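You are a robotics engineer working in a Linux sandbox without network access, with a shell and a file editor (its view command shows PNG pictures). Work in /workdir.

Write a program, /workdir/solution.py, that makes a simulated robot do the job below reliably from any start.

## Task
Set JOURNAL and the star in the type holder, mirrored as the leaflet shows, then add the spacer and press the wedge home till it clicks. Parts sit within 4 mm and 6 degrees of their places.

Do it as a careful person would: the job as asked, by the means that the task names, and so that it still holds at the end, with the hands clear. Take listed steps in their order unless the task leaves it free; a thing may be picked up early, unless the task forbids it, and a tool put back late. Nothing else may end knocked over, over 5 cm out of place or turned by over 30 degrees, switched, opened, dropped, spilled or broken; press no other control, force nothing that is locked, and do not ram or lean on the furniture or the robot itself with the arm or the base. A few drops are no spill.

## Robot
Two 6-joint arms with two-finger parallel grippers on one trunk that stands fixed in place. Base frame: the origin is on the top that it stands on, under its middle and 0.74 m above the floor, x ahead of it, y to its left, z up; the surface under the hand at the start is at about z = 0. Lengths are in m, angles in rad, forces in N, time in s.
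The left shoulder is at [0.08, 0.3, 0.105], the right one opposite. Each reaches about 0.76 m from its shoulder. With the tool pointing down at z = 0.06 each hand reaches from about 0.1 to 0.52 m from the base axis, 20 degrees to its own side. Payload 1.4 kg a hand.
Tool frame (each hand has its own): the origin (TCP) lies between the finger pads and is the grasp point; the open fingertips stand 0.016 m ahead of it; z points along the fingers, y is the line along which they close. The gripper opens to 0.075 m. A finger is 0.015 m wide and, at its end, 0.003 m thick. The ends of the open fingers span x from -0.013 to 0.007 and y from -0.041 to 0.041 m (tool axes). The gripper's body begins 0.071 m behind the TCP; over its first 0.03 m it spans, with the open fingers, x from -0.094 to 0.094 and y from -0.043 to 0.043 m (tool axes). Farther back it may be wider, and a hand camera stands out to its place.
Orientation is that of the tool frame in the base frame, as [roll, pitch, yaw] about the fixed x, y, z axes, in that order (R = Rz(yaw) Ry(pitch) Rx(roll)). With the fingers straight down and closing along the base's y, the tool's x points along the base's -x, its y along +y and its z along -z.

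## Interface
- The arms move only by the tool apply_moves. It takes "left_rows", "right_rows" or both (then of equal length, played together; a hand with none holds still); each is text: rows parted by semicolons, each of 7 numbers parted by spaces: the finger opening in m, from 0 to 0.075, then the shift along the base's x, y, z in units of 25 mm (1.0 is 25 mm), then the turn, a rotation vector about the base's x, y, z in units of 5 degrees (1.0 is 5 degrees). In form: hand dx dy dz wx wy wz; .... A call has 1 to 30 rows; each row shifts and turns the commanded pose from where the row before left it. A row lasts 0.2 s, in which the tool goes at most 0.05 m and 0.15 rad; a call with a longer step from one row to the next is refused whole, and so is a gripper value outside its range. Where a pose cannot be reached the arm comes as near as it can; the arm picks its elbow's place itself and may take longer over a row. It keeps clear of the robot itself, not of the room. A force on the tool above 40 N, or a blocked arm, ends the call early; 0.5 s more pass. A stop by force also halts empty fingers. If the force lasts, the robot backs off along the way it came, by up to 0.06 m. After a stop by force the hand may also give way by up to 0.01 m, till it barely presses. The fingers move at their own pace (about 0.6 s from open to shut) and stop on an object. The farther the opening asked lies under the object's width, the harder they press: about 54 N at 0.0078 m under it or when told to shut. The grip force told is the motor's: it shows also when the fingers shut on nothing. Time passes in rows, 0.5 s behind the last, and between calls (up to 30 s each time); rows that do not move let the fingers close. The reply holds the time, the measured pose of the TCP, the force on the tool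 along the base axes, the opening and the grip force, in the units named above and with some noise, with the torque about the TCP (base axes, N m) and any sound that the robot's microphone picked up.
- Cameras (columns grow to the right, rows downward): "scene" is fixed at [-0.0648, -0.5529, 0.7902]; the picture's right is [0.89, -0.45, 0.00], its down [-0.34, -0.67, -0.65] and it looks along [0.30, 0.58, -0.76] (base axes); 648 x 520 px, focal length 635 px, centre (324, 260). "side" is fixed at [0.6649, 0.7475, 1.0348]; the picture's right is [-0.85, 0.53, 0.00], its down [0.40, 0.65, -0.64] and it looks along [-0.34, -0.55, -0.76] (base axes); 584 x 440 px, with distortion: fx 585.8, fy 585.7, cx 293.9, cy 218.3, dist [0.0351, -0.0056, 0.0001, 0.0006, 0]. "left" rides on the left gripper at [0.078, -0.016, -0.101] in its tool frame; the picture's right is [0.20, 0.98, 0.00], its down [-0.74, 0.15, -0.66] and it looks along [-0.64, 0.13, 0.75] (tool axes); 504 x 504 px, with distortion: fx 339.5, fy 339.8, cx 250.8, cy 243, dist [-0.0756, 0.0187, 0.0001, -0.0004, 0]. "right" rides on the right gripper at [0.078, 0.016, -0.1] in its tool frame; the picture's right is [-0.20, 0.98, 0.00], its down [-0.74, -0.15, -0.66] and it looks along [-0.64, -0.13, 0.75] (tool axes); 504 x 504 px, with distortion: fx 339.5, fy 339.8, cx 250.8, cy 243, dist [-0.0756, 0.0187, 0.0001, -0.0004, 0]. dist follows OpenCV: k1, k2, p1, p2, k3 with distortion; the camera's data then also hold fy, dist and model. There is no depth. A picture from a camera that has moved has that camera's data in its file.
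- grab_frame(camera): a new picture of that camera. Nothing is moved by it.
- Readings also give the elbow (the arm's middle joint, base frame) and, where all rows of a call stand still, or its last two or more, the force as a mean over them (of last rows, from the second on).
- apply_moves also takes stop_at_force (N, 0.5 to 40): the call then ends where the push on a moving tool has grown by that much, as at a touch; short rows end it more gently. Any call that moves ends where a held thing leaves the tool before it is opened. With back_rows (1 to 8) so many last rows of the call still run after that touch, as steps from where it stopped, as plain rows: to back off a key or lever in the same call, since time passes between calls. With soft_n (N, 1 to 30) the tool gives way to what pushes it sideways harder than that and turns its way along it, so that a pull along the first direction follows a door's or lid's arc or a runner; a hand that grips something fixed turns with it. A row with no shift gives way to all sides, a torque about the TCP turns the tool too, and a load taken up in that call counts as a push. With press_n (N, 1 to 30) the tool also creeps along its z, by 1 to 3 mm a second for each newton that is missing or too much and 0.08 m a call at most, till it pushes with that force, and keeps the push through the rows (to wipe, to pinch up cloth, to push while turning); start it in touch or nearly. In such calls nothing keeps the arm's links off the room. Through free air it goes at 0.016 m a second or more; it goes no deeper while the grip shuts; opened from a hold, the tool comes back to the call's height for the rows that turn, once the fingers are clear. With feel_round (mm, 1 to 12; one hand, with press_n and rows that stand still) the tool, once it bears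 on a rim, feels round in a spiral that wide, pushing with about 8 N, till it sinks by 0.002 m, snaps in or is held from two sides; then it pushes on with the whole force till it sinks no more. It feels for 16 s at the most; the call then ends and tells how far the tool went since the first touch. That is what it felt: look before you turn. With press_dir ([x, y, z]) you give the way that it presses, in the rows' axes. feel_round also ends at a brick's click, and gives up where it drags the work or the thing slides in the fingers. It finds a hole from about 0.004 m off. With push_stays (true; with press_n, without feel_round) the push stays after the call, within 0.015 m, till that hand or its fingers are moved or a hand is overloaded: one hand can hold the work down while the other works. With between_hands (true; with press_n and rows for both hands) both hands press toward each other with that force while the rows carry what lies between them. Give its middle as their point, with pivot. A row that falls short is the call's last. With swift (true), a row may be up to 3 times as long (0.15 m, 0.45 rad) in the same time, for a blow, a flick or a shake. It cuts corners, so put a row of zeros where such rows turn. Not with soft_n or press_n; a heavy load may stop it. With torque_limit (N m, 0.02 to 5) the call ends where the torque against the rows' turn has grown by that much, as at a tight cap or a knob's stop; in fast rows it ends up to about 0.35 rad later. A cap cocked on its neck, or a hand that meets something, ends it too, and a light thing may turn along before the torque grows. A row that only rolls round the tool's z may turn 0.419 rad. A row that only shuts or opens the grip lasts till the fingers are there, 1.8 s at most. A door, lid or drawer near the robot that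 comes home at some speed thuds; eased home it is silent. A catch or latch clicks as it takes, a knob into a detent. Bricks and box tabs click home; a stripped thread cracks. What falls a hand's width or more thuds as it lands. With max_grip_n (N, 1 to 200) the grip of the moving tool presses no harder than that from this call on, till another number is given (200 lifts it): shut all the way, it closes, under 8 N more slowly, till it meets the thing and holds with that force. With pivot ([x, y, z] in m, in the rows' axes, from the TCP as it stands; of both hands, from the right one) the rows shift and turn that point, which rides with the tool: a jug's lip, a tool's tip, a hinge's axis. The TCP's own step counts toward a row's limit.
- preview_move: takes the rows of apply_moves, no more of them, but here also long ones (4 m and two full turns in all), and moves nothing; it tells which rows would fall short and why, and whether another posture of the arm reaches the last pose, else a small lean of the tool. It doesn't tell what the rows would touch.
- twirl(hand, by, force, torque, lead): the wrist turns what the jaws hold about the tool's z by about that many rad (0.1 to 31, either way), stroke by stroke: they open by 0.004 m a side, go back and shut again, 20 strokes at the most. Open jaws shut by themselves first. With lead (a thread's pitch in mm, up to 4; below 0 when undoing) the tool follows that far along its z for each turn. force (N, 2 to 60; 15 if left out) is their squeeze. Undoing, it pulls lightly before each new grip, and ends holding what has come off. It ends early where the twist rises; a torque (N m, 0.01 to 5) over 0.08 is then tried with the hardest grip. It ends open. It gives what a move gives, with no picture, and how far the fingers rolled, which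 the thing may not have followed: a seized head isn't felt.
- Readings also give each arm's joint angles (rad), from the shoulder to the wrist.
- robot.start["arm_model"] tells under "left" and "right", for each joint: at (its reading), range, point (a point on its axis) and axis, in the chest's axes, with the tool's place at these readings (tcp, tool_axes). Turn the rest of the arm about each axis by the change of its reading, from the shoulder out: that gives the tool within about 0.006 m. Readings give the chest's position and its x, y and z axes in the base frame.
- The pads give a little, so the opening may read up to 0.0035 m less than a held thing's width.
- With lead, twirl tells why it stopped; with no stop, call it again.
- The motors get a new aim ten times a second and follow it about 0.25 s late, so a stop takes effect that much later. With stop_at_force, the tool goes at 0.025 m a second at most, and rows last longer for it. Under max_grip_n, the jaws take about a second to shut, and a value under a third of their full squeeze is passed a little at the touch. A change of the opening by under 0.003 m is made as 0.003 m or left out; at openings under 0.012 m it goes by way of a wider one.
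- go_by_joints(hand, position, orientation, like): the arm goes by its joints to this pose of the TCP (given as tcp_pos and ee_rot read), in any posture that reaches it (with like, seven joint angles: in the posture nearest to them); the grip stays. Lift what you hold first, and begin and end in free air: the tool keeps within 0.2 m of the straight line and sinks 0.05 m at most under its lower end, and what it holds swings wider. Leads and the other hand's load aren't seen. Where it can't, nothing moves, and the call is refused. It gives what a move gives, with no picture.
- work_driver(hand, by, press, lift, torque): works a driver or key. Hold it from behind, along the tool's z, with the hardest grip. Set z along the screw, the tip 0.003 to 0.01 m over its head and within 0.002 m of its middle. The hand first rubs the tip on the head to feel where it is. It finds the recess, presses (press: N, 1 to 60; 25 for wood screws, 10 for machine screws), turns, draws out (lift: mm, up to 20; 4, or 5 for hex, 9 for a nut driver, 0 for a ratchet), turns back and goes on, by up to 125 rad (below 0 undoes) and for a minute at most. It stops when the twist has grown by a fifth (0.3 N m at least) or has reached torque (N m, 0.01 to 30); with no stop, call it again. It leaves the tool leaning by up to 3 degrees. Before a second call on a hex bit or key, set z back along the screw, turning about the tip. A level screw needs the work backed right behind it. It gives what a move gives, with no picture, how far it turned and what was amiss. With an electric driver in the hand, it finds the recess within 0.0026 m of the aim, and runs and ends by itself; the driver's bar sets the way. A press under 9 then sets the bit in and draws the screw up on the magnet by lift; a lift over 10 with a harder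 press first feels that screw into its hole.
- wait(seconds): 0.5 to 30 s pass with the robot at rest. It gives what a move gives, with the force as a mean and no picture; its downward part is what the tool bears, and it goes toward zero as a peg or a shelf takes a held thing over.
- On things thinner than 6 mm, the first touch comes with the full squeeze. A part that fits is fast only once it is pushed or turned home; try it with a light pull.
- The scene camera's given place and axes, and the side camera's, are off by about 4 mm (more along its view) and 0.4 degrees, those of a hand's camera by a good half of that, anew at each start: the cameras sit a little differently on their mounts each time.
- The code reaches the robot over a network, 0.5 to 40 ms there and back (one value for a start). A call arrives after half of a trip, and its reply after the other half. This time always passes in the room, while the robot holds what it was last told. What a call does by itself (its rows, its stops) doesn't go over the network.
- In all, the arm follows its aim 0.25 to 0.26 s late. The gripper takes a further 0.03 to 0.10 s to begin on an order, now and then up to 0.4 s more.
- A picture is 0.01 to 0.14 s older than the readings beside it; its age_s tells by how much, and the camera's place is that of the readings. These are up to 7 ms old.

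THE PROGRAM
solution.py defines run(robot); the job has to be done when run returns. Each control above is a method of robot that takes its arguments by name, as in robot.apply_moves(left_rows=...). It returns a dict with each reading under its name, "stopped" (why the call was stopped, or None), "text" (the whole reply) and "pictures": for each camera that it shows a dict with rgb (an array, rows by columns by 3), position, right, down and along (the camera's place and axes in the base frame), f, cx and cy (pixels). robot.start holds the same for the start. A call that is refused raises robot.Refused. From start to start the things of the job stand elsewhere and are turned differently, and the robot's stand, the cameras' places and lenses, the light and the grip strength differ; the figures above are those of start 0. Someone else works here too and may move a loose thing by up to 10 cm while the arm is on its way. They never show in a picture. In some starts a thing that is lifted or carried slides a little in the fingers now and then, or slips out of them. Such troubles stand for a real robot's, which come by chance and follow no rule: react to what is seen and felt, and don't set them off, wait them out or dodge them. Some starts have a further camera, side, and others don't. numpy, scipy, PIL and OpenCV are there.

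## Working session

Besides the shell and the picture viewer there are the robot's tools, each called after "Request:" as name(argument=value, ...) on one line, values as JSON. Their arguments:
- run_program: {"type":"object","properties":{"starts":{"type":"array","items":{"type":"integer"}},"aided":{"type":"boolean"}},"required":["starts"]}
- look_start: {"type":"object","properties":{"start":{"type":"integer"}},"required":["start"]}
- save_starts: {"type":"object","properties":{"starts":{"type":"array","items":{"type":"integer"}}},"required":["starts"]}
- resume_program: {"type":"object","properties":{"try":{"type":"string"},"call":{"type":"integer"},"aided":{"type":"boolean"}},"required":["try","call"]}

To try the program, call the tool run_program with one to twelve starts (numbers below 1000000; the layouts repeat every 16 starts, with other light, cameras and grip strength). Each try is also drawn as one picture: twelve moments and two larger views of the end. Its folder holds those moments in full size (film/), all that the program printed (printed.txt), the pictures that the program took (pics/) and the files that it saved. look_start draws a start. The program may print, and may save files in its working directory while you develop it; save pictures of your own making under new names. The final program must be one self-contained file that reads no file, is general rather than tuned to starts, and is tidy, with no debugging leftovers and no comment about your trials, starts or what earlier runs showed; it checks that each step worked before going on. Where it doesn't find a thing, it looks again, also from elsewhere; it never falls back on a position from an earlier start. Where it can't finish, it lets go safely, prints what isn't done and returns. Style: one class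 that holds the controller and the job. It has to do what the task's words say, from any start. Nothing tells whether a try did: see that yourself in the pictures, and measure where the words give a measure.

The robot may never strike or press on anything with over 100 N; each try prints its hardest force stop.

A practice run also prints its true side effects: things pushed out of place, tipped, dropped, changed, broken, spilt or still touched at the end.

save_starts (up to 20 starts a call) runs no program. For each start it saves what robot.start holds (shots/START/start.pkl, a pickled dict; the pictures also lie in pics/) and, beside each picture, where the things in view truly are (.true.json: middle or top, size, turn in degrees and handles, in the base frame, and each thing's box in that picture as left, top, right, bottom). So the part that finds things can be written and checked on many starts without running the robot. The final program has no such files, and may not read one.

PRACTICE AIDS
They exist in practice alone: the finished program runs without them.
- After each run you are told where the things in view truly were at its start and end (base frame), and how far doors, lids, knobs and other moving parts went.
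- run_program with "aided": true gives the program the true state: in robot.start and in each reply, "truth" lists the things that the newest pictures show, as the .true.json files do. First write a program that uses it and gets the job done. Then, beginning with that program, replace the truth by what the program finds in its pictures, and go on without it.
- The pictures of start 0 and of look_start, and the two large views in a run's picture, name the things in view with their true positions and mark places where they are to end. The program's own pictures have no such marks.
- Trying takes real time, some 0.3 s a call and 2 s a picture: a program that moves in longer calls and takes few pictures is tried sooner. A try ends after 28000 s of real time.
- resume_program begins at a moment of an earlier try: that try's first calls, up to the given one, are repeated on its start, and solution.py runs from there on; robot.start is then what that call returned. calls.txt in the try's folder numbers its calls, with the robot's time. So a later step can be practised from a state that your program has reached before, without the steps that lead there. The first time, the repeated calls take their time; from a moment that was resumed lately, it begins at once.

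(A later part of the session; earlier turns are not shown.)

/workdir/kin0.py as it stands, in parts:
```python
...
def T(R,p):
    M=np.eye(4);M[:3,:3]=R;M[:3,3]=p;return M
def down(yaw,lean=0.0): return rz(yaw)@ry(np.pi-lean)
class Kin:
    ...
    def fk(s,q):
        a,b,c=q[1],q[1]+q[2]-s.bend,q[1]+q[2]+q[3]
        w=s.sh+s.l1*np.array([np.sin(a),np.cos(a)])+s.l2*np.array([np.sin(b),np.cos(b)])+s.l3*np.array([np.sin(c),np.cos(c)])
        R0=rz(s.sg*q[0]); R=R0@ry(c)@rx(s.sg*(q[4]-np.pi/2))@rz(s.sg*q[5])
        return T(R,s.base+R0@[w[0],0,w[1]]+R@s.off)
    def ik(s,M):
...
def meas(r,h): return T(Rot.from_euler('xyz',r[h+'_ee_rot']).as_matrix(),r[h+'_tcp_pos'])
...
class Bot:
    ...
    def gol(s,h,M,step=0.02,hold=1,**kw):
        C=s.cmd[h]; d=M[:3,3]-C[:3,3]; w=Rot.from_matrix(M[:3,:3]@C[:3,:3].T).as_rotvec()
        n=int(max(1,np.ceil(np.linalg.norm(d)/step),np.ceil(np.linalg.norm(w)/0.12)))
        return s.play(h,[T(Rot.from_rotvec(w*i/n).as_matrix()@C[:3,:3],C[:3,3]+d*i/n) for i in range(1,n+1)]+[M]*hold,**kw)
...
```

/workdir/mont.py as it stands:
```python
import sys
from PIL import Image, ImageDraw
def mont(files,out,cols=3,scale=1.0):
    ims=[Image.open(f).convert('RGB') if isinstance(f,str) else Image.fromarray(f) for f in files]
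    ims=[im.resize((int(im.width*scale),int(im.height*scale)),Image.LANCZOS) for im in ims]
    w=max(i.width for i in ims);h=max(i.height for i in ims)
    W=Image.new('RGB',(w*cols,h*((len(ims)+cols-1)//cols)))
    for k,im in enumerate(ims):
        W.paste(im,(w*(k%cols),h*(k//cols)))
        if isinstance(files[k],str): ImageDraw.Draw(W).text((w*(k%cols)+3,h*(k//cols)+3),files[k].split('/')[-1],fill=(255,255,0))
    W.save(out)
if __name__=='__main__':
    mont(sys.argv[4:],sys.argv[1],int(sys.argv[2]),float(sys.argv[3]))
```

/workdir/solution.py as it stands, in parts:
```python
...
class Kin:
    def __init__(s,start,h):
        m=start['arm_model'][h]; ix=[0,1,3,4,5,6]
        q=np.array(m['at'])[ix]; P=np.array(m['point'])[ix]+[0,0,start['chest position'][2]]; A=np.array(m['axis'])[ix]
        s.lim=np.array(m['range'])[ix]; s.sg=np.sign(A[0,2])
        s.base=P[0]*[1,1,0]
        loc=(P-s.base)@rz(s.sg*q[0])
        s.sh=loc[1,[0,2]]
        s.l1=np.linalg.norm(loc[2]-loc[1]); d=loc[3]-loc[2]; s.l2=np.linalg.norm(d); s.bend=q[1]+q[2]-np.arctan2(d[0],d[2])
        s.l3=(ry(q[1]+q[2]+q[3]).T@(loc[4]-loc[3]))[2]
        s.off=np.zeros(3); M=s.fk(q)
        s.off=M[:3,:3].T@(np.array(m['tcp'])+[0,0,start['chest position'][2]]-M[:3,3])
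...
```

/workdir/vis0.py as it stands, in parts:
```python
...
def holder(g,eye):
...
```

View /workdir/tmp/a.png

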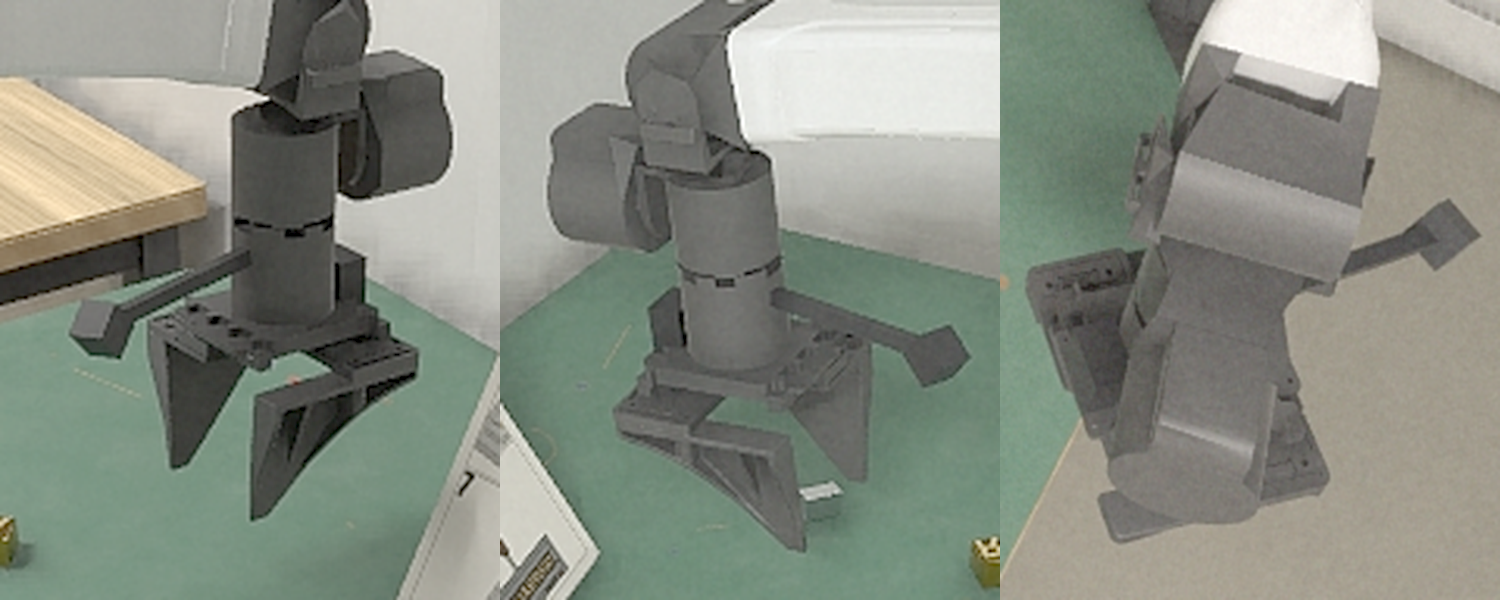

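```bash
cd /workdir
cat > body.py <<'EOF'
def run(robot):
    b=Bot(robot); D=np.radians; rng=np.random.default_rng(1); h='right'; k=b.k[h]
    np.set_printoptions(suppress=True,precision=2,linewidth=200)
    band=D([.13,.24,.27,.18,.21,.25]); st=dict(s=np.zeros(6),bias=np.zeros(6),q=k.ik(b.cmd[h]))
    def play(Q,hold=1):
        P=[]
        for q in Q:
            d=q-st['q']; st['s']=np.where(abs(d)>D(.03),np.sign(d),st['s']); st['q']=q; P.append(k.fk(q+band*st['s']+st['bias']))
        b.play(h,P+[P[-1]]*hold)
        return k.ik(meas(b.r,h))
    def line(M,step):
        C=k.fk(st['q']); n=int(np.ceil(np.linalg.norm(M[:3,3]-C[:3,3])/step))
        return play([k.ik(T(M[:3,:3],C[:3,3]+(M[:3,3]-C[:3,3])*i/n)) for i in range(1,n+1)])
    def err(M): return (meas(b.r,h)[:3,3]-M[:3,3])*1e3
    def settle(M):
        q=k.ik(M); e=q-k.ik(meas(b.r,h)); e=np.where(abs(e)>D(.06),e,0)
        st['s']=np.where(e!=0,np.sign(e),st['s']); st['bias']+=e; play([q],0)
    for r,az,roll in((.2,.3,0),(.3,.8,1.2),(.43,.2,-.5),(.35,-.3,.4)):
        p=k.base+[r*np.cos(az),r*np.sin(az),0.09]; M=T(down(az+roll),p); q1=k.ik(M); q0=st['q']; n=int(abs(q1-q0).max()/0.08)+4
        qm=play([q0+(q1-q0)*i/n for i in range(1,n+1)]); print('arrive',err(M),np.degrees(qm-q1))
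        M[2,3]-=.015; qm=line(M,.005); print(' down15',err(M),np.degrees(qm-k.ik(M)))
        for i in range(3): settle(M); print('   settle',err(M),np.degrees(k.ik(meas(b.r,h))-k.ik(M)))
        for d in((0,0,-.004),(0,0,-.004),(.001,0,0),(0,-.001,0),(0,0,-.008),(.003,.003,0)):
            M[:3,3]+=d; line(M,.002); print('   step',d,err(M))
        b.robot.wait(seconds=3); b.gol(h,b.cmd[h]); print('   wait',err(M))
        M[2,3]=.09; line(M,.02)
EOF
cat kin0.py body.py > solution.py
```

```text
(no output)
```

Request:
run_program(starts=[0])

```text
start 0: the program ran to its end; ended at 83 s after 56 calls; force stops 0; side effects: none; picture: runs/008_start0/film.png
truly, at the start (base frame, m): type holder middle [0.257, 0.054, 0.012], turned -92.0 degrees; brass letter middle [0.274, -0.348, 0.012], turned 154.0 degrees; brass letter middle [0.395, -0.204, 0.012], turned -131.0 degrees; brass letter middle [0.097, 0.151, 0.012], turned -86.0 degrees; brass letter middle [0.27, -0.106, 0.012], turned -58.0 degrees; brass letter middle [0.231, 0.29, 0.012], turned -155.0 degrees; brass letter middle [0.414, 0.325, 0.012], turned 175.0 degrees; brass letter middle [0.396, 0.077, 0.012], turned -102.0 degrees; brass star middle [0.207, 0.226, 0.012], turned 34.0 degrees; silver spacer middle [0.121, -0.18, 0.01], turned -124.0 degrees; red wedge middle [0.291, -0.281, 0.008], turned -13.0 degrees; leaflet middle [0.604, 0.085, 0.133], turned -84.0 degrees
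truly, at the end (base frame, m): type holder middle [0.257, 0.054, 0.012], turned -92.0 degrees; brass letter middle [0.274, -0.348, 0.012], turned 154.0 degrees; brass letter middle [0.395, -0.204, 0.012], turned -131.0 degrees; brass letter middle [0.097, 0.151, 0.012], turned -86.0 degrees; brass letter middle [0.27, -0.106, 0.012], turned -58.0 degrees; brass letter middle [0.231, 0.29, 0.012], turned -155.0 degrees; brass letter middle [0.414, 0.325, 0.012], turned 175.0 degrees; brass letter middle [0.396, 0.077, 0.012], turned -102.0 degrees; brass star middle [0.207, 0.226, 0.012], turned 34.0 degrees; silver spacer middle [0.121, -0.18, 0.01], turned -124.0 degrees; red wedge middle [0.291, -0.281, 0.008], turned -13.0 degrees; leaflet middle [0.604, 0.085, 0.133], turned -84.0 degrees
07  0.33 -0.21 -0.01 -0.03 -0.14]
   settle [-0.37 -0.5  -0.4 ] [-0.15 -0.09  0.18 -0.08  0.03  0.33]
   step (0, 0, -0.004) [-0.27 -0.6  -0.9 ]
   step (0, 0, -0.004) [-0.27 -0.4   0.5 ]
   step (0.001, 0, 0) [ 0.63  0.1  -0.2 ]
   step (0, -0.001, 0) [-0.07 -0.3  -0.6 ]
   step (0, 0, -0.008) [-0.57 -0.4  -0.1 ]
   step (0.003, 0.003, 0) [-0.17  0.1   0.1 ]
   wait [-0.07  0.2   0.1 ]
arrive [-0.11 -0.21  0.8 ] [-0.09 -0.17 -0.01  0.02 -0.11  0.28]
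 down15 [-0.01  0.19  0.8 ] [-0.05 -0.11 -0.08  0.03 -0.11  0.26]
   settle [-0.61 -0.71 -0.6 ] [ 0.14 -0.14  0.35 -0.18  0.24  0.11]
   settle [ 0.39 -0.31  0.3 ] [-0.23  0.09 -0.21  0.22 -0.25 -0.04]
   settle [0.59 0.79 1.1 ] [ 0.13 -0.01 -0.22  0.11  0.2  -0.3 ]
   step (0, 0, -0.004) [ 0.29 -0.51 -1.4 ]
   step (0, 0, -0.004) [-0.01 -0.71 -0.8 ]
   step (0.001, 0, 0) [ 1.29  0.09 -0.4 ]
   step (0, -0.001, 0) [ 0.69 -0.01 -0.4 ]
   step (0, 0, -0.008) [ 0.09 -0.21 -0.7 ]
   step (0.003, 0.003, 0) [0.59 0.19 0.7 ]
   wait [0.69 0.19 0.7 ]
arrive [-0.63 -0.73  0.1 ] [ 0.06 -1.37  2.35 -1.55  0.39  0.09]
 down15 [-0.03 -0.83 -2.1 ] [ 0.04 -0.08  0.6  -0.46  0.39  0.07]
   settle [1.07 0.27 3.4 ] [-0.05  0.2  -1.17  0.67 -0.21 -0.24]
   settle [-0.93 -0.13 -0.4 ] [0.04 0.01 0.11 0.13 0.11 0.02]
   settle [1.97 1.67 0.  ] [ 0.04  0.08 -0.19 -0.36 -0.31  0.19]
   step (0, 0, -0.004) [ 0.07  1.07 -2.2 ]
   step (0, 0, -0.004) [-0.33  0.77 -1.6 ]
   step (0.001, 0, 0) [-0.93  1.27 -0.6 ]
   step (0, -0.001, 0) [-0.33  1.37  0.2 ]
   step (0, 0, -0.008) [-0.13  1.37  0.8 ]
   step (0.003, 0.003, 0) [ 0.27  1.57 -0.1 ]
   wait [ 0.37  1.67 -0.1 ]
right t 62.5 at [ 0.49 -0.21  0.08] err [ 0.1 -1.3 -5.7] [-0.04 -0.34  0.26] F [-5.0, -0.7, -1.5] g 0.075 0.1 None ['right hand out of reach, approached as far as the arm can: row 2 (row 2: joint 4 at its end (1 is at the shoulder); short by 0.007 m and 0.0 rad)']
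arrive [-0.47  3.03 -4.1 ] [ 0.31  0.39  0.45 -0.23 -0.18  0.56]
 down15 [-1.97  3.33 -6.1 ] [ 0.28  0.04  1.41 -0.94 -0.22  0.53]
   settle [ 0.23 -1.47  1.8 ] [-0.07  0.11 -0.55  0.46  0.29 -0.16]
   settle [0.33 1.83 1.2 ] [ 0.19 -0.23  0.03  0.02 -0.16  0.33]
   settle [-0.67 -1.17 -1.9 ] [-0.11 -0.09  0.57 -0.51  0.09 -0.49]
   step (0, 0, -0.004) [-0.17 -1.77 -0.1 ]
   step (0, 0, -0.004) [-1.17 -1.87 -0.1 ]
   step (0.001, 0, 0) [ 0.33 -1.47  0.8 ]
   step (0, -0.001, 0) [ 0.93 -1.57  0.9 ]
   step (0, 0, -0.008) [-0.57 -1.77  0.3 ]
   step (0.003, 0.003, 0) [ 0.13 -1.77  1.  ]
   wait [ 0.23 -1.77  1.1 ]
```

```bash
cd /workdir; head -32 runs/008_start0/printed.txt
```

```text
arrive [-0.07  0.1  -0.7 ] [ 0.11  0.12  0.07 -0.08  0.03 -0.21]
 down15 [-0.07 -0.3   0.  ] [-0.01 -0.15  0.11 -0.08  0.02 -0.22]
   settle [-0.47 -0.2   0.2 ] [-0.07 -0.01 -0.02  0.14 -0.03  0.12]
   settle [ 0.83  0.5  -0.3 ] [ 0.07  0.33 -0.21 -0.01 -0.03 -0.14]
   settle [-0.37 -0.5  -0.4 ] [-0.15 -0.09  0.18 -0.08  0.03  0.33]
   step (0, 0, -0.004) [-0.27 -0.6  -0.9 ]
   step (0, 0, -0.004) [-0.27 -0.4   0.5 ]
   step (0.001, 0, 0) [ 0.63  0.1  -0.2 ]
   step (0, -0.001, 0) [-0.07 -0.3  -0.6 ]
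   step (0, 0, -0.008) [-0.57 -0.4  -0.1 ]
   step (0.003, 0.003, 0) [-0.17  0.1   0.1 ]
   wait [-0.07  0.2   0.1 ]
arrive [-0.11 -0.21  0.8 ] [-0.09 -0.17 -0.01  0.02 -0.11  0.28]
 down15 [-0.01  0.19  0.8 ] [-0.05 -0.11 -0.08  0.03 -0.11  0.26]
   settle [-0.61 -0.71 -0.6 ] [ 0.14 -0.14  0.35 -0.18  0.24  0.11]
   settle [ 0.39 -0.31  0.3 ] [-0.23  0.09 -0.21  0.22 -0.25 -0.04]
   settle [0.59 0.79 1.1 ] [ 0.13 -0.01 -0.22  0.11  0.2  -0.3 ]
   step (0, 0, -0.004) [ 0.29 -0.51 -1.4 ]
   step (0, 0, -0.004) [-0.01 -0.71 -0.8 ]
   step (0.001, 0, 0) [ 1.29  0.09 -0.4 ]
   step (0, -0.001, 0) [ 0.69 -0.01 -0.4 ]
   step (0, 0, -0.008) [ 0.09 -0.21 -0.7 ]
   step (0.003, 0.003, 0) [0.59 0.19 0.7 ]
   wait [0.69 0.19 0.7 ]
arrive [-0.63 -0.73  0.1 ] [ 0.06 -1.37  2.35 -1.55  0.39  0.09]
 down15 [-0.03 -0.83 -2.1 ] [ 0.04 -0.08  0.6  -0.46  0.39  0.07]
   settle [1.07 0.27 3.4 ] [-0.05  0.2  -1.17  0.67 -0.21 -0.24]
   settle [-0.93 -0.13 -0.4 ] [0.04 0.01 0.11 0.13 0.11 0.02]
   settle [1.97 1.67 0.  ] [ 0.04  0.08 -0.19 -0.36 -0.31  0.19]
   step (0, 0, -0.004) [ 0.07  1.07 -2.2 ]
   step (0, 0, -0.004) [-0.33  0.77 -1.6 ]
   step (0.001, 0, 0) [-0.93  1.27 -0.6 ]
```

```bash
cd /workdir; mkdir -p src; cat > src/a_head.py <<'EOF'
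"""Sets JOURNAL, the star, the spacer and the wedge in the type holder.

The hand cameras fit edge models of the holder and the parts. One Kalman filter takes these fits
and learns both where the things are and how far each arm truly lies from its readings.
"""
import itertools
from types import SimpleNamespace

import cv2
import numpy as np
from scipy.spatial import ConvexHull
from scipy.spatial.transform import Rotation

MM = 1e-3
DEG = np.pi / 180
UP = np.array([0.0, 0.0, 1.0])

# The line in the leaflet's order, with each part's size (mm) along the channel, across it and up.
# A part's frame lies in its middle and, once the part is set, parallel to the holder's frame.
SIZES = {
    "J": (14.8, 25, 23), "O": (22.2, 25, 23), "U": (20, 25, 23), "R": (19, 25, 23),
    "N": (21, 25, 23), "A": (23.8, 25, 23), "L": (16, 25, 23), "star": (25, 25, 23),
    "spacer": (13, 25, 19), "wedge": (16, 25, 30),
}
# Outlines (x y x y ... in mm) of the mirrored faces; a second outline is a hole.
GLYPHS = {
@GLYPHS@
}
WEDGE_FOOT = (5.5, 11.3, 4.0)  # half sizes of the foot and height of its chamfer, mm

# Holder frame: on the table under the channel's middle, x to the first letter, y to the handle.
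FLOOR, RAIL_TOP = 14 * MM, 23 * MM
CHANNEL = (97.5 * MM, 13 * MM)  # half length and half width

# Marks for the coarse search: height, colour class, weight and a rectangle x0 x1 y0 y1, all in m.
HOLDER_MARKS = [
    (0.017, "grey", 1.0, -0.11, 0.11, -0.03, 0.03), (0.017, "mat", -2.0, -0.115, 0.115, -0.035, 0.035),
    (0.017, "brown", 1.5, -0.009, 0.009, 0.07, 0.152), (0.017, "mat", -0.5, -0.009, 0.009, 0.04, 0.152),
    (0.017, "mat", 0.4, -0.12, 0.12, -0.06, -0.042), (0.017, "mat", 0.2, -0.12, -0.02, 0.042, 0.06),
    (0.017, "mat", 0.2, 0.02, 0.12, 0.042, 0.06), (0.017, "mat", 0.25, 0.122, 0.14, -0.035, 0.035),
    (0.017, "mat", 0.25, -0.14, -0.122, -0.035, 0.035),
]
# Leaflet frame: under the middle of its lower edge, y to where its board leans.
LEAFLET_SIZE, LEAFLET_LEAN = (0.42, 0.297), 26 * DEG
LEAFLET_MARKS = [(0.0, "mat", 1.0, -0.21, 0.21, -0.025, -0.005)] + [
    (z, colour, weight, x0, x1, z * np.tan(LEAFLET_LEAN) - 0.005, z * np.tan(LEAFLET_LEAN) + 0.005)
    for z in (0.015, 0.06, 0.12, 0.18, 0.25)
    for colour, weight, x0, x1 in (
        ("paper", 0.3, -0.205, 0.205), ("mat", -1.0, -0.205, 0.205), ("print", 0.3, -0.18, 0.18),
        ("mat", 0.15, -0.24, -0.215), ("mat", 0.15, 0.215, 0.24))
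]

# Corners of the finger on the tool's +y side (mm), with y counted from its pad.
FINGER_BACK = [(7, 0, 16.3), (-4, 0, 16.3), (-45, 0, -36)]
FINGER_OUTSIDE = [(7, 2.5, 16.3), (8, 7, -12), (8, 22, -48), (6, 26, -66)]


# ---------------------------------------------------------------------------------------- geometry

def turn(axis, angle):
    """Rotation matrices about the x (0), y (1) or z (2) axis; the angle may be an array."""
    angle = np.asarray(angle, float)
    i, j = (axis + 1) % 3, (axis + 2) % 3
    matrix = np.zeros(angle.shape + (3, 3))
    matrix[..., axis, axis] = 1
    matrix[..., i, i] = matrix[..., j, j] = np.cos(angle)
    matrix[..., j, i] = np.sin(angle)
    matrix[..., i, j] = -np.sin(angle)
    return matrix


def pose(rotation=np.eye(3), position=(0, 0, 0)):
    rotation, position = np.asarray(rotation, float), np.asarray(position, float)
    matrix = np.zeros(np.broadcast_shapes(rotation.shape[:-2], position.shape[:-1]) + (4, 4))
    matrix[..., :3, :3], matrix[..., :3, 3], matrix[..., 3, 3] = rotation, position, 1
    return matrix


def shift(x=0.0, y=0.0, z=0.0):
    return pose(position=(x, y, z))


def inverse(matrix):
    return np.linalg.inv(matrix)


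def carry(matrix, points):
    """Points moved by a pose."""
    return np.asarray(points) @ matrix[:3, :3].T + matrix[:3, 3]


def twist(vector):
    """The pose of a shift and a rotation vector."""
    return pose(cv2.Rodrigues(np.array(vector[3:], float))[0], vector[:3])


def untwist(matrix):
    return np.r_[matrix[:3, 3], Rotation.from_matrix(matrix[:3, :3]).as_rotvec()]


def nudged(matrix, vector):
    """A pose shifted, and turned about its own origin, along the axes of its parent frame."""
    return pose(twist(vector)[:3, :3] @ matrix[:3, :3], matrix[:3, 3] + vector[:3])


def difference(goal, start):
    """The vector by which start has to be nudged to become goal."""
    return np.r_[goal[:3, 3] - start[:3, 3], untwist(pose(goal[:3, :3] @ start[:3, :3].T))[3:]]


def spread(x, y, z, about_x, about_y, about_z):
    """Standard deviations of a pose, from mm and degrees."""
    return np.array([x * MM, y * MM, z * MM, about_x * DEG, about_y * DEG, about_z * DEG])


def pointing(heading, lean=0.0):
    """The tool turned down with its camera looking along heading, the fingers leaning that way."""
    return turn(2, heading) @ turn(1, np.pi - np.asarray(lean))


def corners(half, middle=(0, 0, 0)):
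    return np.array(list(itertools.product((-1, 1), repeat=3))) * half + middle


def box_distance(points, frame, half):
    outside = np.abs(carry(inverse(frame), points)) - half
    return np.linalg.norm(np.maximum(outside, 0), axis=-1) + np.minimum(outside.max(-1), 0)


def faces_of(points):
    return np.unique(ConvexHull(points).equations.round(7), axis=0)


def hidden(points, eye, faces):
    """Whether a convex solid lies between the points and the eye."""
    height = points @ faces[:, :3].T + faces[:, 3] + 0.2 * MM
    rate = (eye - points) @ faces[:, :3].T
    crossing = -height / np.where(np.abs(rate) < 1e-12, 1e-12, rate)
    return np.where(rate < 0, crossing, 0).max(1).clip(0) < np.where(rate >= 0, crossing, 1).min(1)


# ------------------------------------------------------------------------------------------ models

def edge_model(segments, spacing):
    """Points along segments (start, end, whether its left side is the bright one)."""
    points, directions, bright = [], [], []
    for start, end, flag in segments:
        step = np.subtract(end, start)
        length = np.linalg.norm(step)
        count = max(1, int(length / spacing))
        for share in (np.arange(count) + 0.5) / count:
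            points.append(start + share * step)
            directions.append(step / length)
            bright.append(flag)
    return SimpleNamespace(points=np.array(points), directions=np.array(directions), bright=np.array(bright))


def glyph_outlines(name):
    return [np.array(text.split(), float).reshape(-1, 2) * MM for text in GLYPHS.get(name, ())]


def part_model(name):
    half = np.array(SIZES[name]) * MM / 2
    levels = [(half[0], half[1], -half[2]), (half[0], half[1], half[2])]
    if name == "wedge":
        foot = np.array(WEDGE_FOOT) * MM
        levels[:1] = [(foot[0], foot[1], -half[2]), (half[0], half[1], foot[2] - half[2])]
    rings = np.array(levels)[:, None] * [(1, 1, 1), (-1, 1, 1), (-1, -1, 1), (1, -1, 1)]
    segments = [(ring[i - 1], ring[i], False) for ring in rings for i in range(4)]
    segments += [(low, high, False) for a, b in zip(rings, rings[1:]) for low, high in zip(a, b)]
    for outline in glyph_outlines(name):
        ring = np.c_[outline, np.full(len(outline), half[2])]
        segments += [(ring[i - 1], ring[i], True) for i in range(len(ring))]
    model = edge_model(segments, 1.6 * MM)
    model.half, model.hull = half, rings.reshape(-1, 3)
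    model.solids = [faces_of(model.hull)]
    return model


def holder_model():
    (length, width), floor, top = np.array(CHANNEL) / MM, FLOOR / MM, RAIL_TOP / MM
    lines = []
    for side in (1, -1):
        for x, y, z in ((116.6, 36.8, floor - 0.5), (109.3, 25.1, top), (109.3, 25.1, floor), (length, width, floor)):
            lines += [((-x, side * y, z), (x, side * y, z)), ((side * x, -y, z), (side * x, y, z))]
        lines += [((-109, side * (width + 1), top), (109, side * (width + 1), top)),
                  ((-length, side * width, top - 1), (length, side * width, top - 1)),
                  ((side * length, -width, top), (side * length, width, top)),
                  ((95.5, -31 + side * 4.3, floor), (81, -31, floor))]
    lines += [((x, -26.7, floor), (x, -35.3, floor)) for x in (32.4, 74.6, 95.5)]
    model = edge_model([(np.array(a) * MM, np.array(b) * MM, False) for a, b in lines], 3 * MM)
    blocks = [((116.6, 36.8, floor / 2 - 0.3), (0, 0, floor / 2)), ((9.5, 43, 9.5), (0, 112, 11))]
    model.solids = [faces_of(corners(half, middle) * MM) for half, middle in blocks]
    for side in (1, -1):
        profile = ((width, 0), (width, top - 1), (width + 1, top), (25.1, top), (25.1, 0))
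        model.solids.append(faces_of(np.array([(x, side * y, z) for x in (-109.3, 109.3) for y, z in profile]) * MM))
        stop = corners(((109.3 - length) / 2, width, top / 2), (side * (109.3 + length) / 2, 0, top / 2))
        model.solids.append(faces_of(stop * MM))
    return model


def with_handle(model, eye):
    """The holder's edge model with the outline of its round handle as seen from the eye."""
    axis = np.array([0, 0, 11 * MM])
    toward = (eye - axis) * [1, 0, 1]
    distance = np.linalg.norm(toward)
    toward /= distance
    segments = []
    for side, (radius, near, far) in itertools.product((1, -1), ((11, 72, 152), (4.7, 42, 62))):
        sine = radius * MM / distance
        rim = axis + radius * MM * (toward * sine + side * np.sqrt(1 - sine ** 2) * toward[::-1] * [1, 0, -1])
        segments.append((rim + [0, near * MM, 0], rim + [0, far * MM, 0], False))
    handle = edge_model(segments, 3 * MM)
    return SimpleNamespace(**{key: np.concatenate([getattr(model, key), value]) for key, value in vars(handle).items()})


def finger_line(line, side, opening):
    return (np.array(line) * MM + [0, opening / 2, 0]) * [1, side, 1]


def glyph_picture(name, pixel):
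    """The face of a letter as a small picture, with y growing along the rows."""
    fine = pixel / 8
    size = (np.array(SIZES[name][:2]) * MM - 1.6 * MM) // pixel
    picture = np.zeros((int(size[1]) * 8, int(size[0]) * 8), np.uint8)
    cv2.fillPoly(picture, [np.int32(np.round(line / fine + size * 4 - 0.5)) for line in glyph_outlines(name)], 255)
    return cv2.GaussianBlur(cv2.resize(picture, np.int32(size), interpolation=cv2.INTER_AREA).astype("f4"), (0, 0), 0.6)


def restings():
    """The 24 ways in which a block's axes can lie along the axes of another frame."""
    return Rotation.create_group("O").as_matrix().round()


# ---------------------------------------------------------------------------------------- pictures

def project(picture, points):
    """Pixels of points given in the camera's frame."""
    depth = np.maximum(points[..., 2], 1e-3)
    x, y = points[..., 0] / depth, points[..., 1] / depth
    k1, k2, p1, p2, k3 = picture.get("dist", np.zeros(5))
    square = np.minimum(x * x + y * y, 2.0)
    scale = 1 + square * (k1 + square * (k2 + square * k3))
    u = x * scale + 2 * p1 * x * y + p2 * (square + 2 * x * x)
    v = y * scale + p1 * (square + 2 * y * y) + 2 * p2 * x * y
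    return np.stack([picture["cx"] + picture["f"] * u, picture["cy"] + picture.get("fy", picture["f"]) * v], -1)


def ray(picture, pixel):
    """The unit ray through a pixel in the camera's frame."""
    lens = np.array([[picture["f"], 0, picture["cx"]], [0, picture.get("fy", picture["f"]), picture["cy"]], [0, 0, 1]])
    flat = cv2.undistortPoints(np.array([[pixel]], float), lens, np.array(picture.get("dist", np.zeros(5)), float))
    direction = np.r_[flat[0, 0], 1]
    return direction / np.linalg.norm(direction)


def camera_of(picture):
    left, _, right = np.linalg.svd(np.array([picture[axis] for axis in ("right", "down", "along")]).T)
    return pose(left @ right, picture["position"])


def sample(image, pixels):
    """The image at these pixels, and zero beyond its border."""
    grid = np.float32(pixels.clip(-1e4, 1e4))
    if grid.ndim == 2:
        return cv2.remap(image, grid[None], None, cv2.INTER_LINEAR)[0]
    return cv2.remap(image, grid, None, cv2.INTER_LINEAR)


def colour_classes(rgb, usable):
    """Masks of the colours that matter, told by how they differ from the green of the table."""
    smooth = cv2.GaussianBlur(np.float32(rgb), (0, 0), 1.0)
    logs = np.log(smooth + 3)
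    red, blue, light = logs[..., 0] - logs[..., 1], logs[..., 2] - logs[..., 1], logs[..., 1]
    green = usable & (red < -0.15) & (blue < -0.03) & (blue > -0.5)
    if green.sum() < 500:
        green = usable
    red, blue, light = (layer - np.median(layer[green]) for layer in (red, blue, light))
    neutral = (red > 0.2) & (red < 0.8) & (blue > -0.1)
    rough = cv2.blur(np.abs(light - cv2.GaussianBlur(light, (0, 0), 3)), (15, 15))
    classes = {
        "mat": (np.abs(red) < 0.2) & (np.abs(blue) < 0.25),
        "grey": neutral & (blue > 0.05),
        "paper": neutral & (light > 0.15),
        "print": neutral & (light > -0.2) & (rough > 0.035),
        "brown": (red > 0.65) & (blue < 0.1) & (blue > -0.7),
        "brass": (blue < -0.42) & (red - blue > 0.6) & (red < 1.1),
        "red": (red > 0.95) & (blue > -0.15),
    }
    return {name: np.float32(mask & usable) for name, mask in classes.items()}


def edge_steps(image, pixels, normals, bright, reach, keep):
    """Offsets and strengths of the clearest colour steps along the normals through the pixels."""
    across = np.arange(-reach - 2.5, reach + 2.51, 0.5)
    tangents = normals[:, ::-1] * [1, -1]
    lines = pixels[:, None] + normals[:, None] * across[:, None]
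    profile = np.mean([sample(image, lines + tangents[:, None] * along) for along in (-1.5, 0, 1.5)], 0)
    slope = (2 * (profile[:, 3:-1] - profile[:, 1:-3]) + profile[:, 4:] - profile[:, :-4]) / 4
    size = np.where(bright[:, None], slope.mean(-1).clip(0), np.sqrt((slope ** 2).mean(-1)))
    before, at, after = size[:, :-2], size[:, 1:-1], size[:, 2:]
    level = profile[:, 3:-3].mean(-1) + 0.2 * image[::8, ::8].mean()
    peaks = np.where((at > before) & (at >= after), at / level, 0)
    offsets = across[3:-3] + 0.25 * (before - after) / np.minimum(before - 2 * at + after, -1e-6)
    best = np.argsort(-peaks, 1)[:, :keep]
    strength = np.take_along_axis(peaks, best, 1) ** 2
    return np.take_along_axis(offsets, best, 1), strength / (strength + 0.05 ** 2)


def align(jacobian, offsets, strengths, guess, prior, prior_mean, widths):
    """The pose step that lays model points on colour steps, with softly chosen, narrowing matches."""
    for width in widths:
        weights = strengths * np.exp(-0.5 * ((offsets - (jacobian @ guess)[:, None]) / width) ** 2)
        total = weights.sum(1)
        aims = (weights * offsets).sum(1) / np.maximum(total, 1e-12)
        trust = 0.3 * total / (total + 0.15) / width ** 2
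        information, pull = jacobian.T @ (jacobian * trust[:, None]), jacobian.T @ (trust * aims)
        guess = np.linalg.solve(information + prior, pull + prior @ prior_mean)
    match = (strengths * np.exp(-0.5 * (offsets - (jacobian @ guess)[:, None]) ** 2)).max(1)
    return SimpleNamespace(step=guess, information=information, pull=pull, score=match.mean())


def fit_edges(view, model, guess, covariance, solids=(), tries=6):
    """Fits an edge model near a guess of its pose in the camera's frame.

    Solids that may hide it come as pairs of a pose in the camera's frame and their faces.
    The result holds the pose, how well it matches, and what the picture alone says with its covariance.
    """
    random = np.random.default_rng(0)
    prior, place, result = np.linalg.inv(covariance), guess, None
    for stage in range(3):
        points = carry(place, model.points)
        pixels = project(view.picture, points)
        along = project(view.picture, carry(place, model.points + model.directions * MM)) - pixels
        inside = (points[:, 2] > 0.03) & (np.hypot(points[:, 0], points[:, 1]) < 1.3 * points[:, 2])
        shown = np.ones(len(points), bool)
        for frame, faces in solids:
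            frame = inverse(place if frame is None else frame)
            shown &= ~hidden(carry(frame, points), frame[:3, 3], faces)
        seen = shown & inside & (sample(view.free, pixels) > 0.99)
        if seen.sum() < 20:
            return None
        pixels, own = pixels[seen], model.points[seen]
        normals = along[seen, ::-1] * [1, -1] / np.linalg.norm(along[seen], axis=1, keepdims=True).clip(1e-9)
        jacobian = np.stack([((project(view.picture, carry(place @ twist(step), own)) - pixels) * normals).sum(1)
                             for step in np.eye(6) * 1e-5], 1) / 1e-5
        doubt = np.sqrt(np.mean(np.sum(jacobian @ covariance * jacobian, 1)))
        reach = (int(np.clip(2.5 * doubt + 3, 5, 36)), 6 if doubt > 4 else 4, 3)[stage]
        offsets, strengths = edge_steps(view.image, pixels, normals, model.bright[seen], reach, 4 + reach // 7)
        widths = np.geomspace(max(reach / 4.5, 1), 0.8 if stage == 2 else 1.1, 5 + reach // 6)
        starts = [np.zeros(6)]
        if reach > 4:
            scatter = np.linalg.cholesky(np.linalg.inv(prior + jacobian.T @ jacobian / len(own) * (5 / reach) ** 2))
            starts += [scatter @ random.normal(size=6) for _ in range(tries if stage == 0 else tries // 4)]
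        home = -untwist(inverse(guess) @ place)
        result = max((align(jacobian, offsets, strengths, start, prior, home, widths) for start in starts),
                     key=lambda fit: fit.score - 0.001 * (fit.step - home) @ prior @ (fit.step - home))
        anchor, place = place, place @ twist(result.step)
    loose = np.diag(spread(30, 30, 30, 20, 20, 20) ** -2.0)
    result.covariance = np.linalg.inv(result.information + loose)
    result.measured = anchor @ twist(result.covariance @ (result.pull + loose @ result.step))
    result.pose, result.count, result.share = place, len(own), seen.sum() / shown.sum()
    return result


def coarse_search(views, marks, pixel=0.005):
    """The level pose on the table at which the marks agree best with the views' colours, and its score."""
    xs, ys = np.arange(-0.35, 1.05, pixel), np.arange(-1.0, 1.0, pixel)
    maps = {}
    for height in {mark[0] for mark in marks}:
        grid = np.stack([*np.meshgrid(xs, ys), np.full((len(ys), len(xs)), height)], -1)
        pixels = [project(view.picture, carry(inverse(view.camera), grid)) for view in views]
        cover = sum(sample(view.free, at) for view, at in zip(views, pixels)).clip(1)
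        for colour in {mark[1] for mark in marks if mark[0] == height}:
            maps[height, colour] = sum(sample(view.colours[colour], at) for view, at in zip(views, pixels)) / cover
    radius = int(np.abs([mark[3:] for mark in marks]).max() * 1.3 / pixel)
    offsets = np.stack(np.meshgrid(*[np.arange(-radius, radius + 1) * pixel] * 2), -1)
    within = np.hypot(*np.meshgrid(xs, ys)) < 0.9

    def best_at(heading):
        x, y = np.moveaxis(offsets @ turn(2, heading)[:2, :2], -1, 0)
        kernels = {key: np.zeros(x.shape, "f4") for key in maps}
        for height, colour, weight, x0, x1, y0, y1 in marks:
            area = (x >= x0) & (x <= x1) & (y >= y0) & (y <= y1)
            kernels[height, colour] += area * np.float32(weight / area.sum())
        score = within * sum(cv2.filter2D(maps[key], -1, kernels[key], borderType=cv2.BORDER_CONSTANT) for key in maps)
        row, column = np.unravel_index(score.argmax(), score.shape)
        return score.max(), heading, xs[column], ys[row]

    rough = max(best_at(heading) for heading in np.arange(0, 360, 10) * DEG)
    score, heading, x, y = max(best_at(rough[1] + offset) for offset in np.arange(-6, 7, 2) * DEG)
    return pose(turn(2, heading), (x, y, 0)), score


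EOF
cat > tmp/glyphs_mm.py <<'EOF'
import numpy as np
def ell(a,b,n,p=2.3,t0=0,t1=360,cx=0,cy=0,end=False):
    t=np.radians(np.linspace(t0,t1,n,endpoint=end)); f=lambda v:np.sign(v)*abs(v)**(2/p)
    return [(cx+a*f(np.cos(u)),cy+b*f(np.sin(u))) for u in t]
G={
'J':[[(-5.4,10),(-5.4,-5),(-4.5,-8),(-2.7,-9.6),(0,-10.2),(2.6,-9.7),(4.6,-8),(5.6,-4.6),(2.1,-3.9),(1.4,-6.1),(0,-6.8),(-1.4,-6.3),(-1.9,-4.8),(-1.9,6.5),(1.2,6.5),(1.2,10)]],
'O':[ell(9.6,9.9,16,2.2),ell(5.4,6.5,12,2.2)],
'U':[[(-8.3,9.9),(-8.3,-2.7),(-7.6,-5.8),(-5.9,-8.1),(-3.4,-9.4),(0,-9.9),(3.4,-9.4),(5.9,-8.1),(7.6,-5.8),(8.3,-2.7),(8.3,9.9),(4.1,9.9),(4.1,-3),(3,-5.6),(0,-6.6),(-3,-5.6),(-4.1,-3),(-4.1,9.9)]],
'R':[[(7.4,9.9),(-1.3,9.9),(-4.6,9.1),(-6.7,7),(-7.4,4),(-6.5,0.6),(-3.9,-1.6),(-7.9,-9.9),(-3.9,-9.9),(-0.3,-2.4),(3.7,-2.4),(3.7,-9.9),(7.4,-9.9)],[(3.7,6.5),(-1.2,6.5),(-3.1,5.7),(-3.8,3.8),(-3.1,1.7),(-1.2,0.9),(3.7,0.9)]],
'N':[[(-8.9,9.9),(-8.9,-9.9),(-3.7,-9.9),(4.9,4.8),(4.9,-9.9),(8.9,-9.9),(8.9,9.9),(3.7,9.9),(-4.9,-4.8),(-4.9,9.9)]],
'A':[[(-2.5,9.9),(-10.2,-9.9),(-5.7,-9.9),(-3.9,-4.9),(3.9,-4.9),(5.7,-9.9),(10.2,-9.9),(2.5,9.9)],[(0,6.4),(2.9,-1.7),(-2.9,-1.7)]],
'L':[[(6.7,9.9),(2.7,9.9),(2.7,-6.4),(-6.6,-6.4),(-6.6,-9.9),(6.7,-9.9)]],
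'star':[[((4.5 if i%2 else 11.1)*-np.sin(i*np.pi/5),(4.5 if i%2 else 11.1)*np.cos(i*np.pi/5)-0.2) for i in range(10)]]}
ADJ={n:(0.96,0.96,0,0) for n in G}
try: ADJ.update(eval(open('/workdir/tmp/adj.txt').read()))
except FileNotFoundError: pass
import textwrap
def text():
    out=[]
    for n,ls in G.items():
        parts=[]
        for i,l in enumerate(ls):
            l=np.array(l)*ADJ[n][:2]+ADJ[n][2:]; a=np.sum(l[:,0]*np.roll(l[:,1],-1)-l[:,1]*np.roll(l[:,0],-1))
            if (a>0)!=(i==0): l=l[::-1]
            s=' '.join('%g'%(round(v,1)+0.0) for v in l.ravel()); w=textwrap.wrap(s,98,break_on_hyphens=False)
            parts.append(('\n'+' '*(len(n)+9)).join('"%s%s"'%(x,' ' if k<len(w)-1 else '') for k,x in enumerate(w)))
        out.append('    "%s": ['%n+(',\n'+' '*(len(n)+9)).join(parts)+'],')
    return '\n'.join(out)
EOF
cat > build.py <<'EOF'
import sys,glob
sys.path.insert(0,'/workdir/tmp')
s=''.join(open(f).read() for f in sorted(glob.glob('/workdir/src/[a-y]_*.py')))
if '@GLYPHS@' in s:
    import glyphs_mm; s=s.replace('@GLYPHS@',glyphs_mm.text())
open('/workdir/sol.py','w').write(s)
if len(sys.argv)>1:
    if sys.argv[1]!='final': s+='\n\n'+open('/workdir/src/z_debug.py').read()+'\n'+' \n'.join(sys.argv[2:])+'\n'
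    open('/workdir/solution.py','w').write(s)
EOF
python3 build.py; cat > t8.py <<'EOF'
from sol import *
import pickle,json,time,glob
from mont import mont
np.set_printoptions(suppress=True,precision=3,linewidth=200)
ims=[]
for st in [0,1,2,3,4,5,6,7,8,9,10,11,12,13,15]:
    S=pickle.load(open(f'shots/{st}/start.pkl','rb')); p=S['pictures']['scene']; free=np.ones(p['rgb'].shape[:2],bool)
    v=SimpleNamespace(picture=p,camera=camera_of(p),free=np.float32(free),colours=colour_classes(p['rgb'],free))
    tr={t['name']:t for f in glob.glob(f'shots/{st}/pics/*.true.json') for t in json.load(open(f))['things']}
    t0=time.time(); o=[st]
    for n,m,off,px in(('type holder',HOLDER_MARKS,-.059,.005),('leaflet',LEAFLET_MARKS,-.0965,.01)):
        M,sc=coarse_search([v],m,px)
        if n in tr:
            t=tr[n]; Tt=pose(turn(2,t['yaw']*DEG),np.array(t['centre'])*[1,1,0])@shift(y=off); d=untwist(inverse(Tt)@M); o+=[n,round(float(sc),2),(d[:2]*1e3).round(),round(d[5]/DEG)]
        else: o+=[n,round(float(sc),2),M[:2,3]]
    print(*o,round(time.time()-t0,1))
    if st in(0,4,5,9,10,11):
        im=np.zeros(p['rgb'].shape,np.uint8)
        for c,col in(('mat',(0,70,0)),('grey',(110,110,110)),('paper',(200,200,200)),('print',(120,160,255)),('brown',(160,80,20)),('brass',(255,255,0)),('red',(255,0,0))): im[v.colours[c]>0]=col
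        s,c=np.sin(LEAFLET_LEAN),np.cos(LEAFLET_LEAN); P=np.array([[-.21,0,0],[.21,0,0],[.21,.297*s,.297*c],[-.21,.297*s,.297*c]])
        cv2.polylines(im,[np.int32(project(p,carry(inverse(v.camera)@M,P)))],True,(255,0,255)); ims.append(im)
mont(ims,'tmp/a.png',3,.9)
EOF
python3 t8.py
```

```text
0 type holder 2.21 [-4. -3.] 0 leaflet 3.36 [ -7. -17.] -4 1.4
1 type holder 1.85 [  4. -10.] 2 leaflet 3.98 [ -3. -23.] -3 1.4
2 type holder 2.15 [-10.   0.] 0 leaflet 3.64 [ 0.68 -0.08] 1.4
3 type holder 2.2 [ 6. -6.] -1 leaflet 3.75 [ 1. -6.] 3 1.4
4 type holder 1.64 [159. 131.] 123 leaflet 3.78 [ 46. 195.] 173 1.4
5 type holder 1.82 [ 1. 14.] 2 leaflet 3.61 [268. 102.] 57 1.4
6 type holder 2.73 [ 1. -6.] 2 leaflet 3.57 [284.  77.] 42 1.4
7 type holder 2.39 [-4.  6.] -1 leaflet 4.75 [ 0.5  -0.25] 1.4
8 type holder 2.2 [-1. -4.] 1 leaflet 3.23 [-277.   97.] -55 1.4
9 type holder 3.04 [-15.  -0.] 1 leaflet 4.92 [-24.   2.] -2 1.4
10 type holder 2.67 [2. 3.] -1 leaflet 4.34 [-15.  -6.] -1 1.4
11 type holder 2.27 [-8. -6.] 0 leaflet 3.9 [-17. -10.] -2 1.4
12 type holder 2.2 [  4. -17.] 0 leaflet 3.52 [ 10. -27.] -1 1.4
13 type holder 2.24 [ 3. -5.] 0 leaflet 3.48 [13. -4.] -1 1.4
15 type holder 2.23 [ -8. -14.] -1 leaflet 3.94 [-12. -13.] -3 1.4
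```

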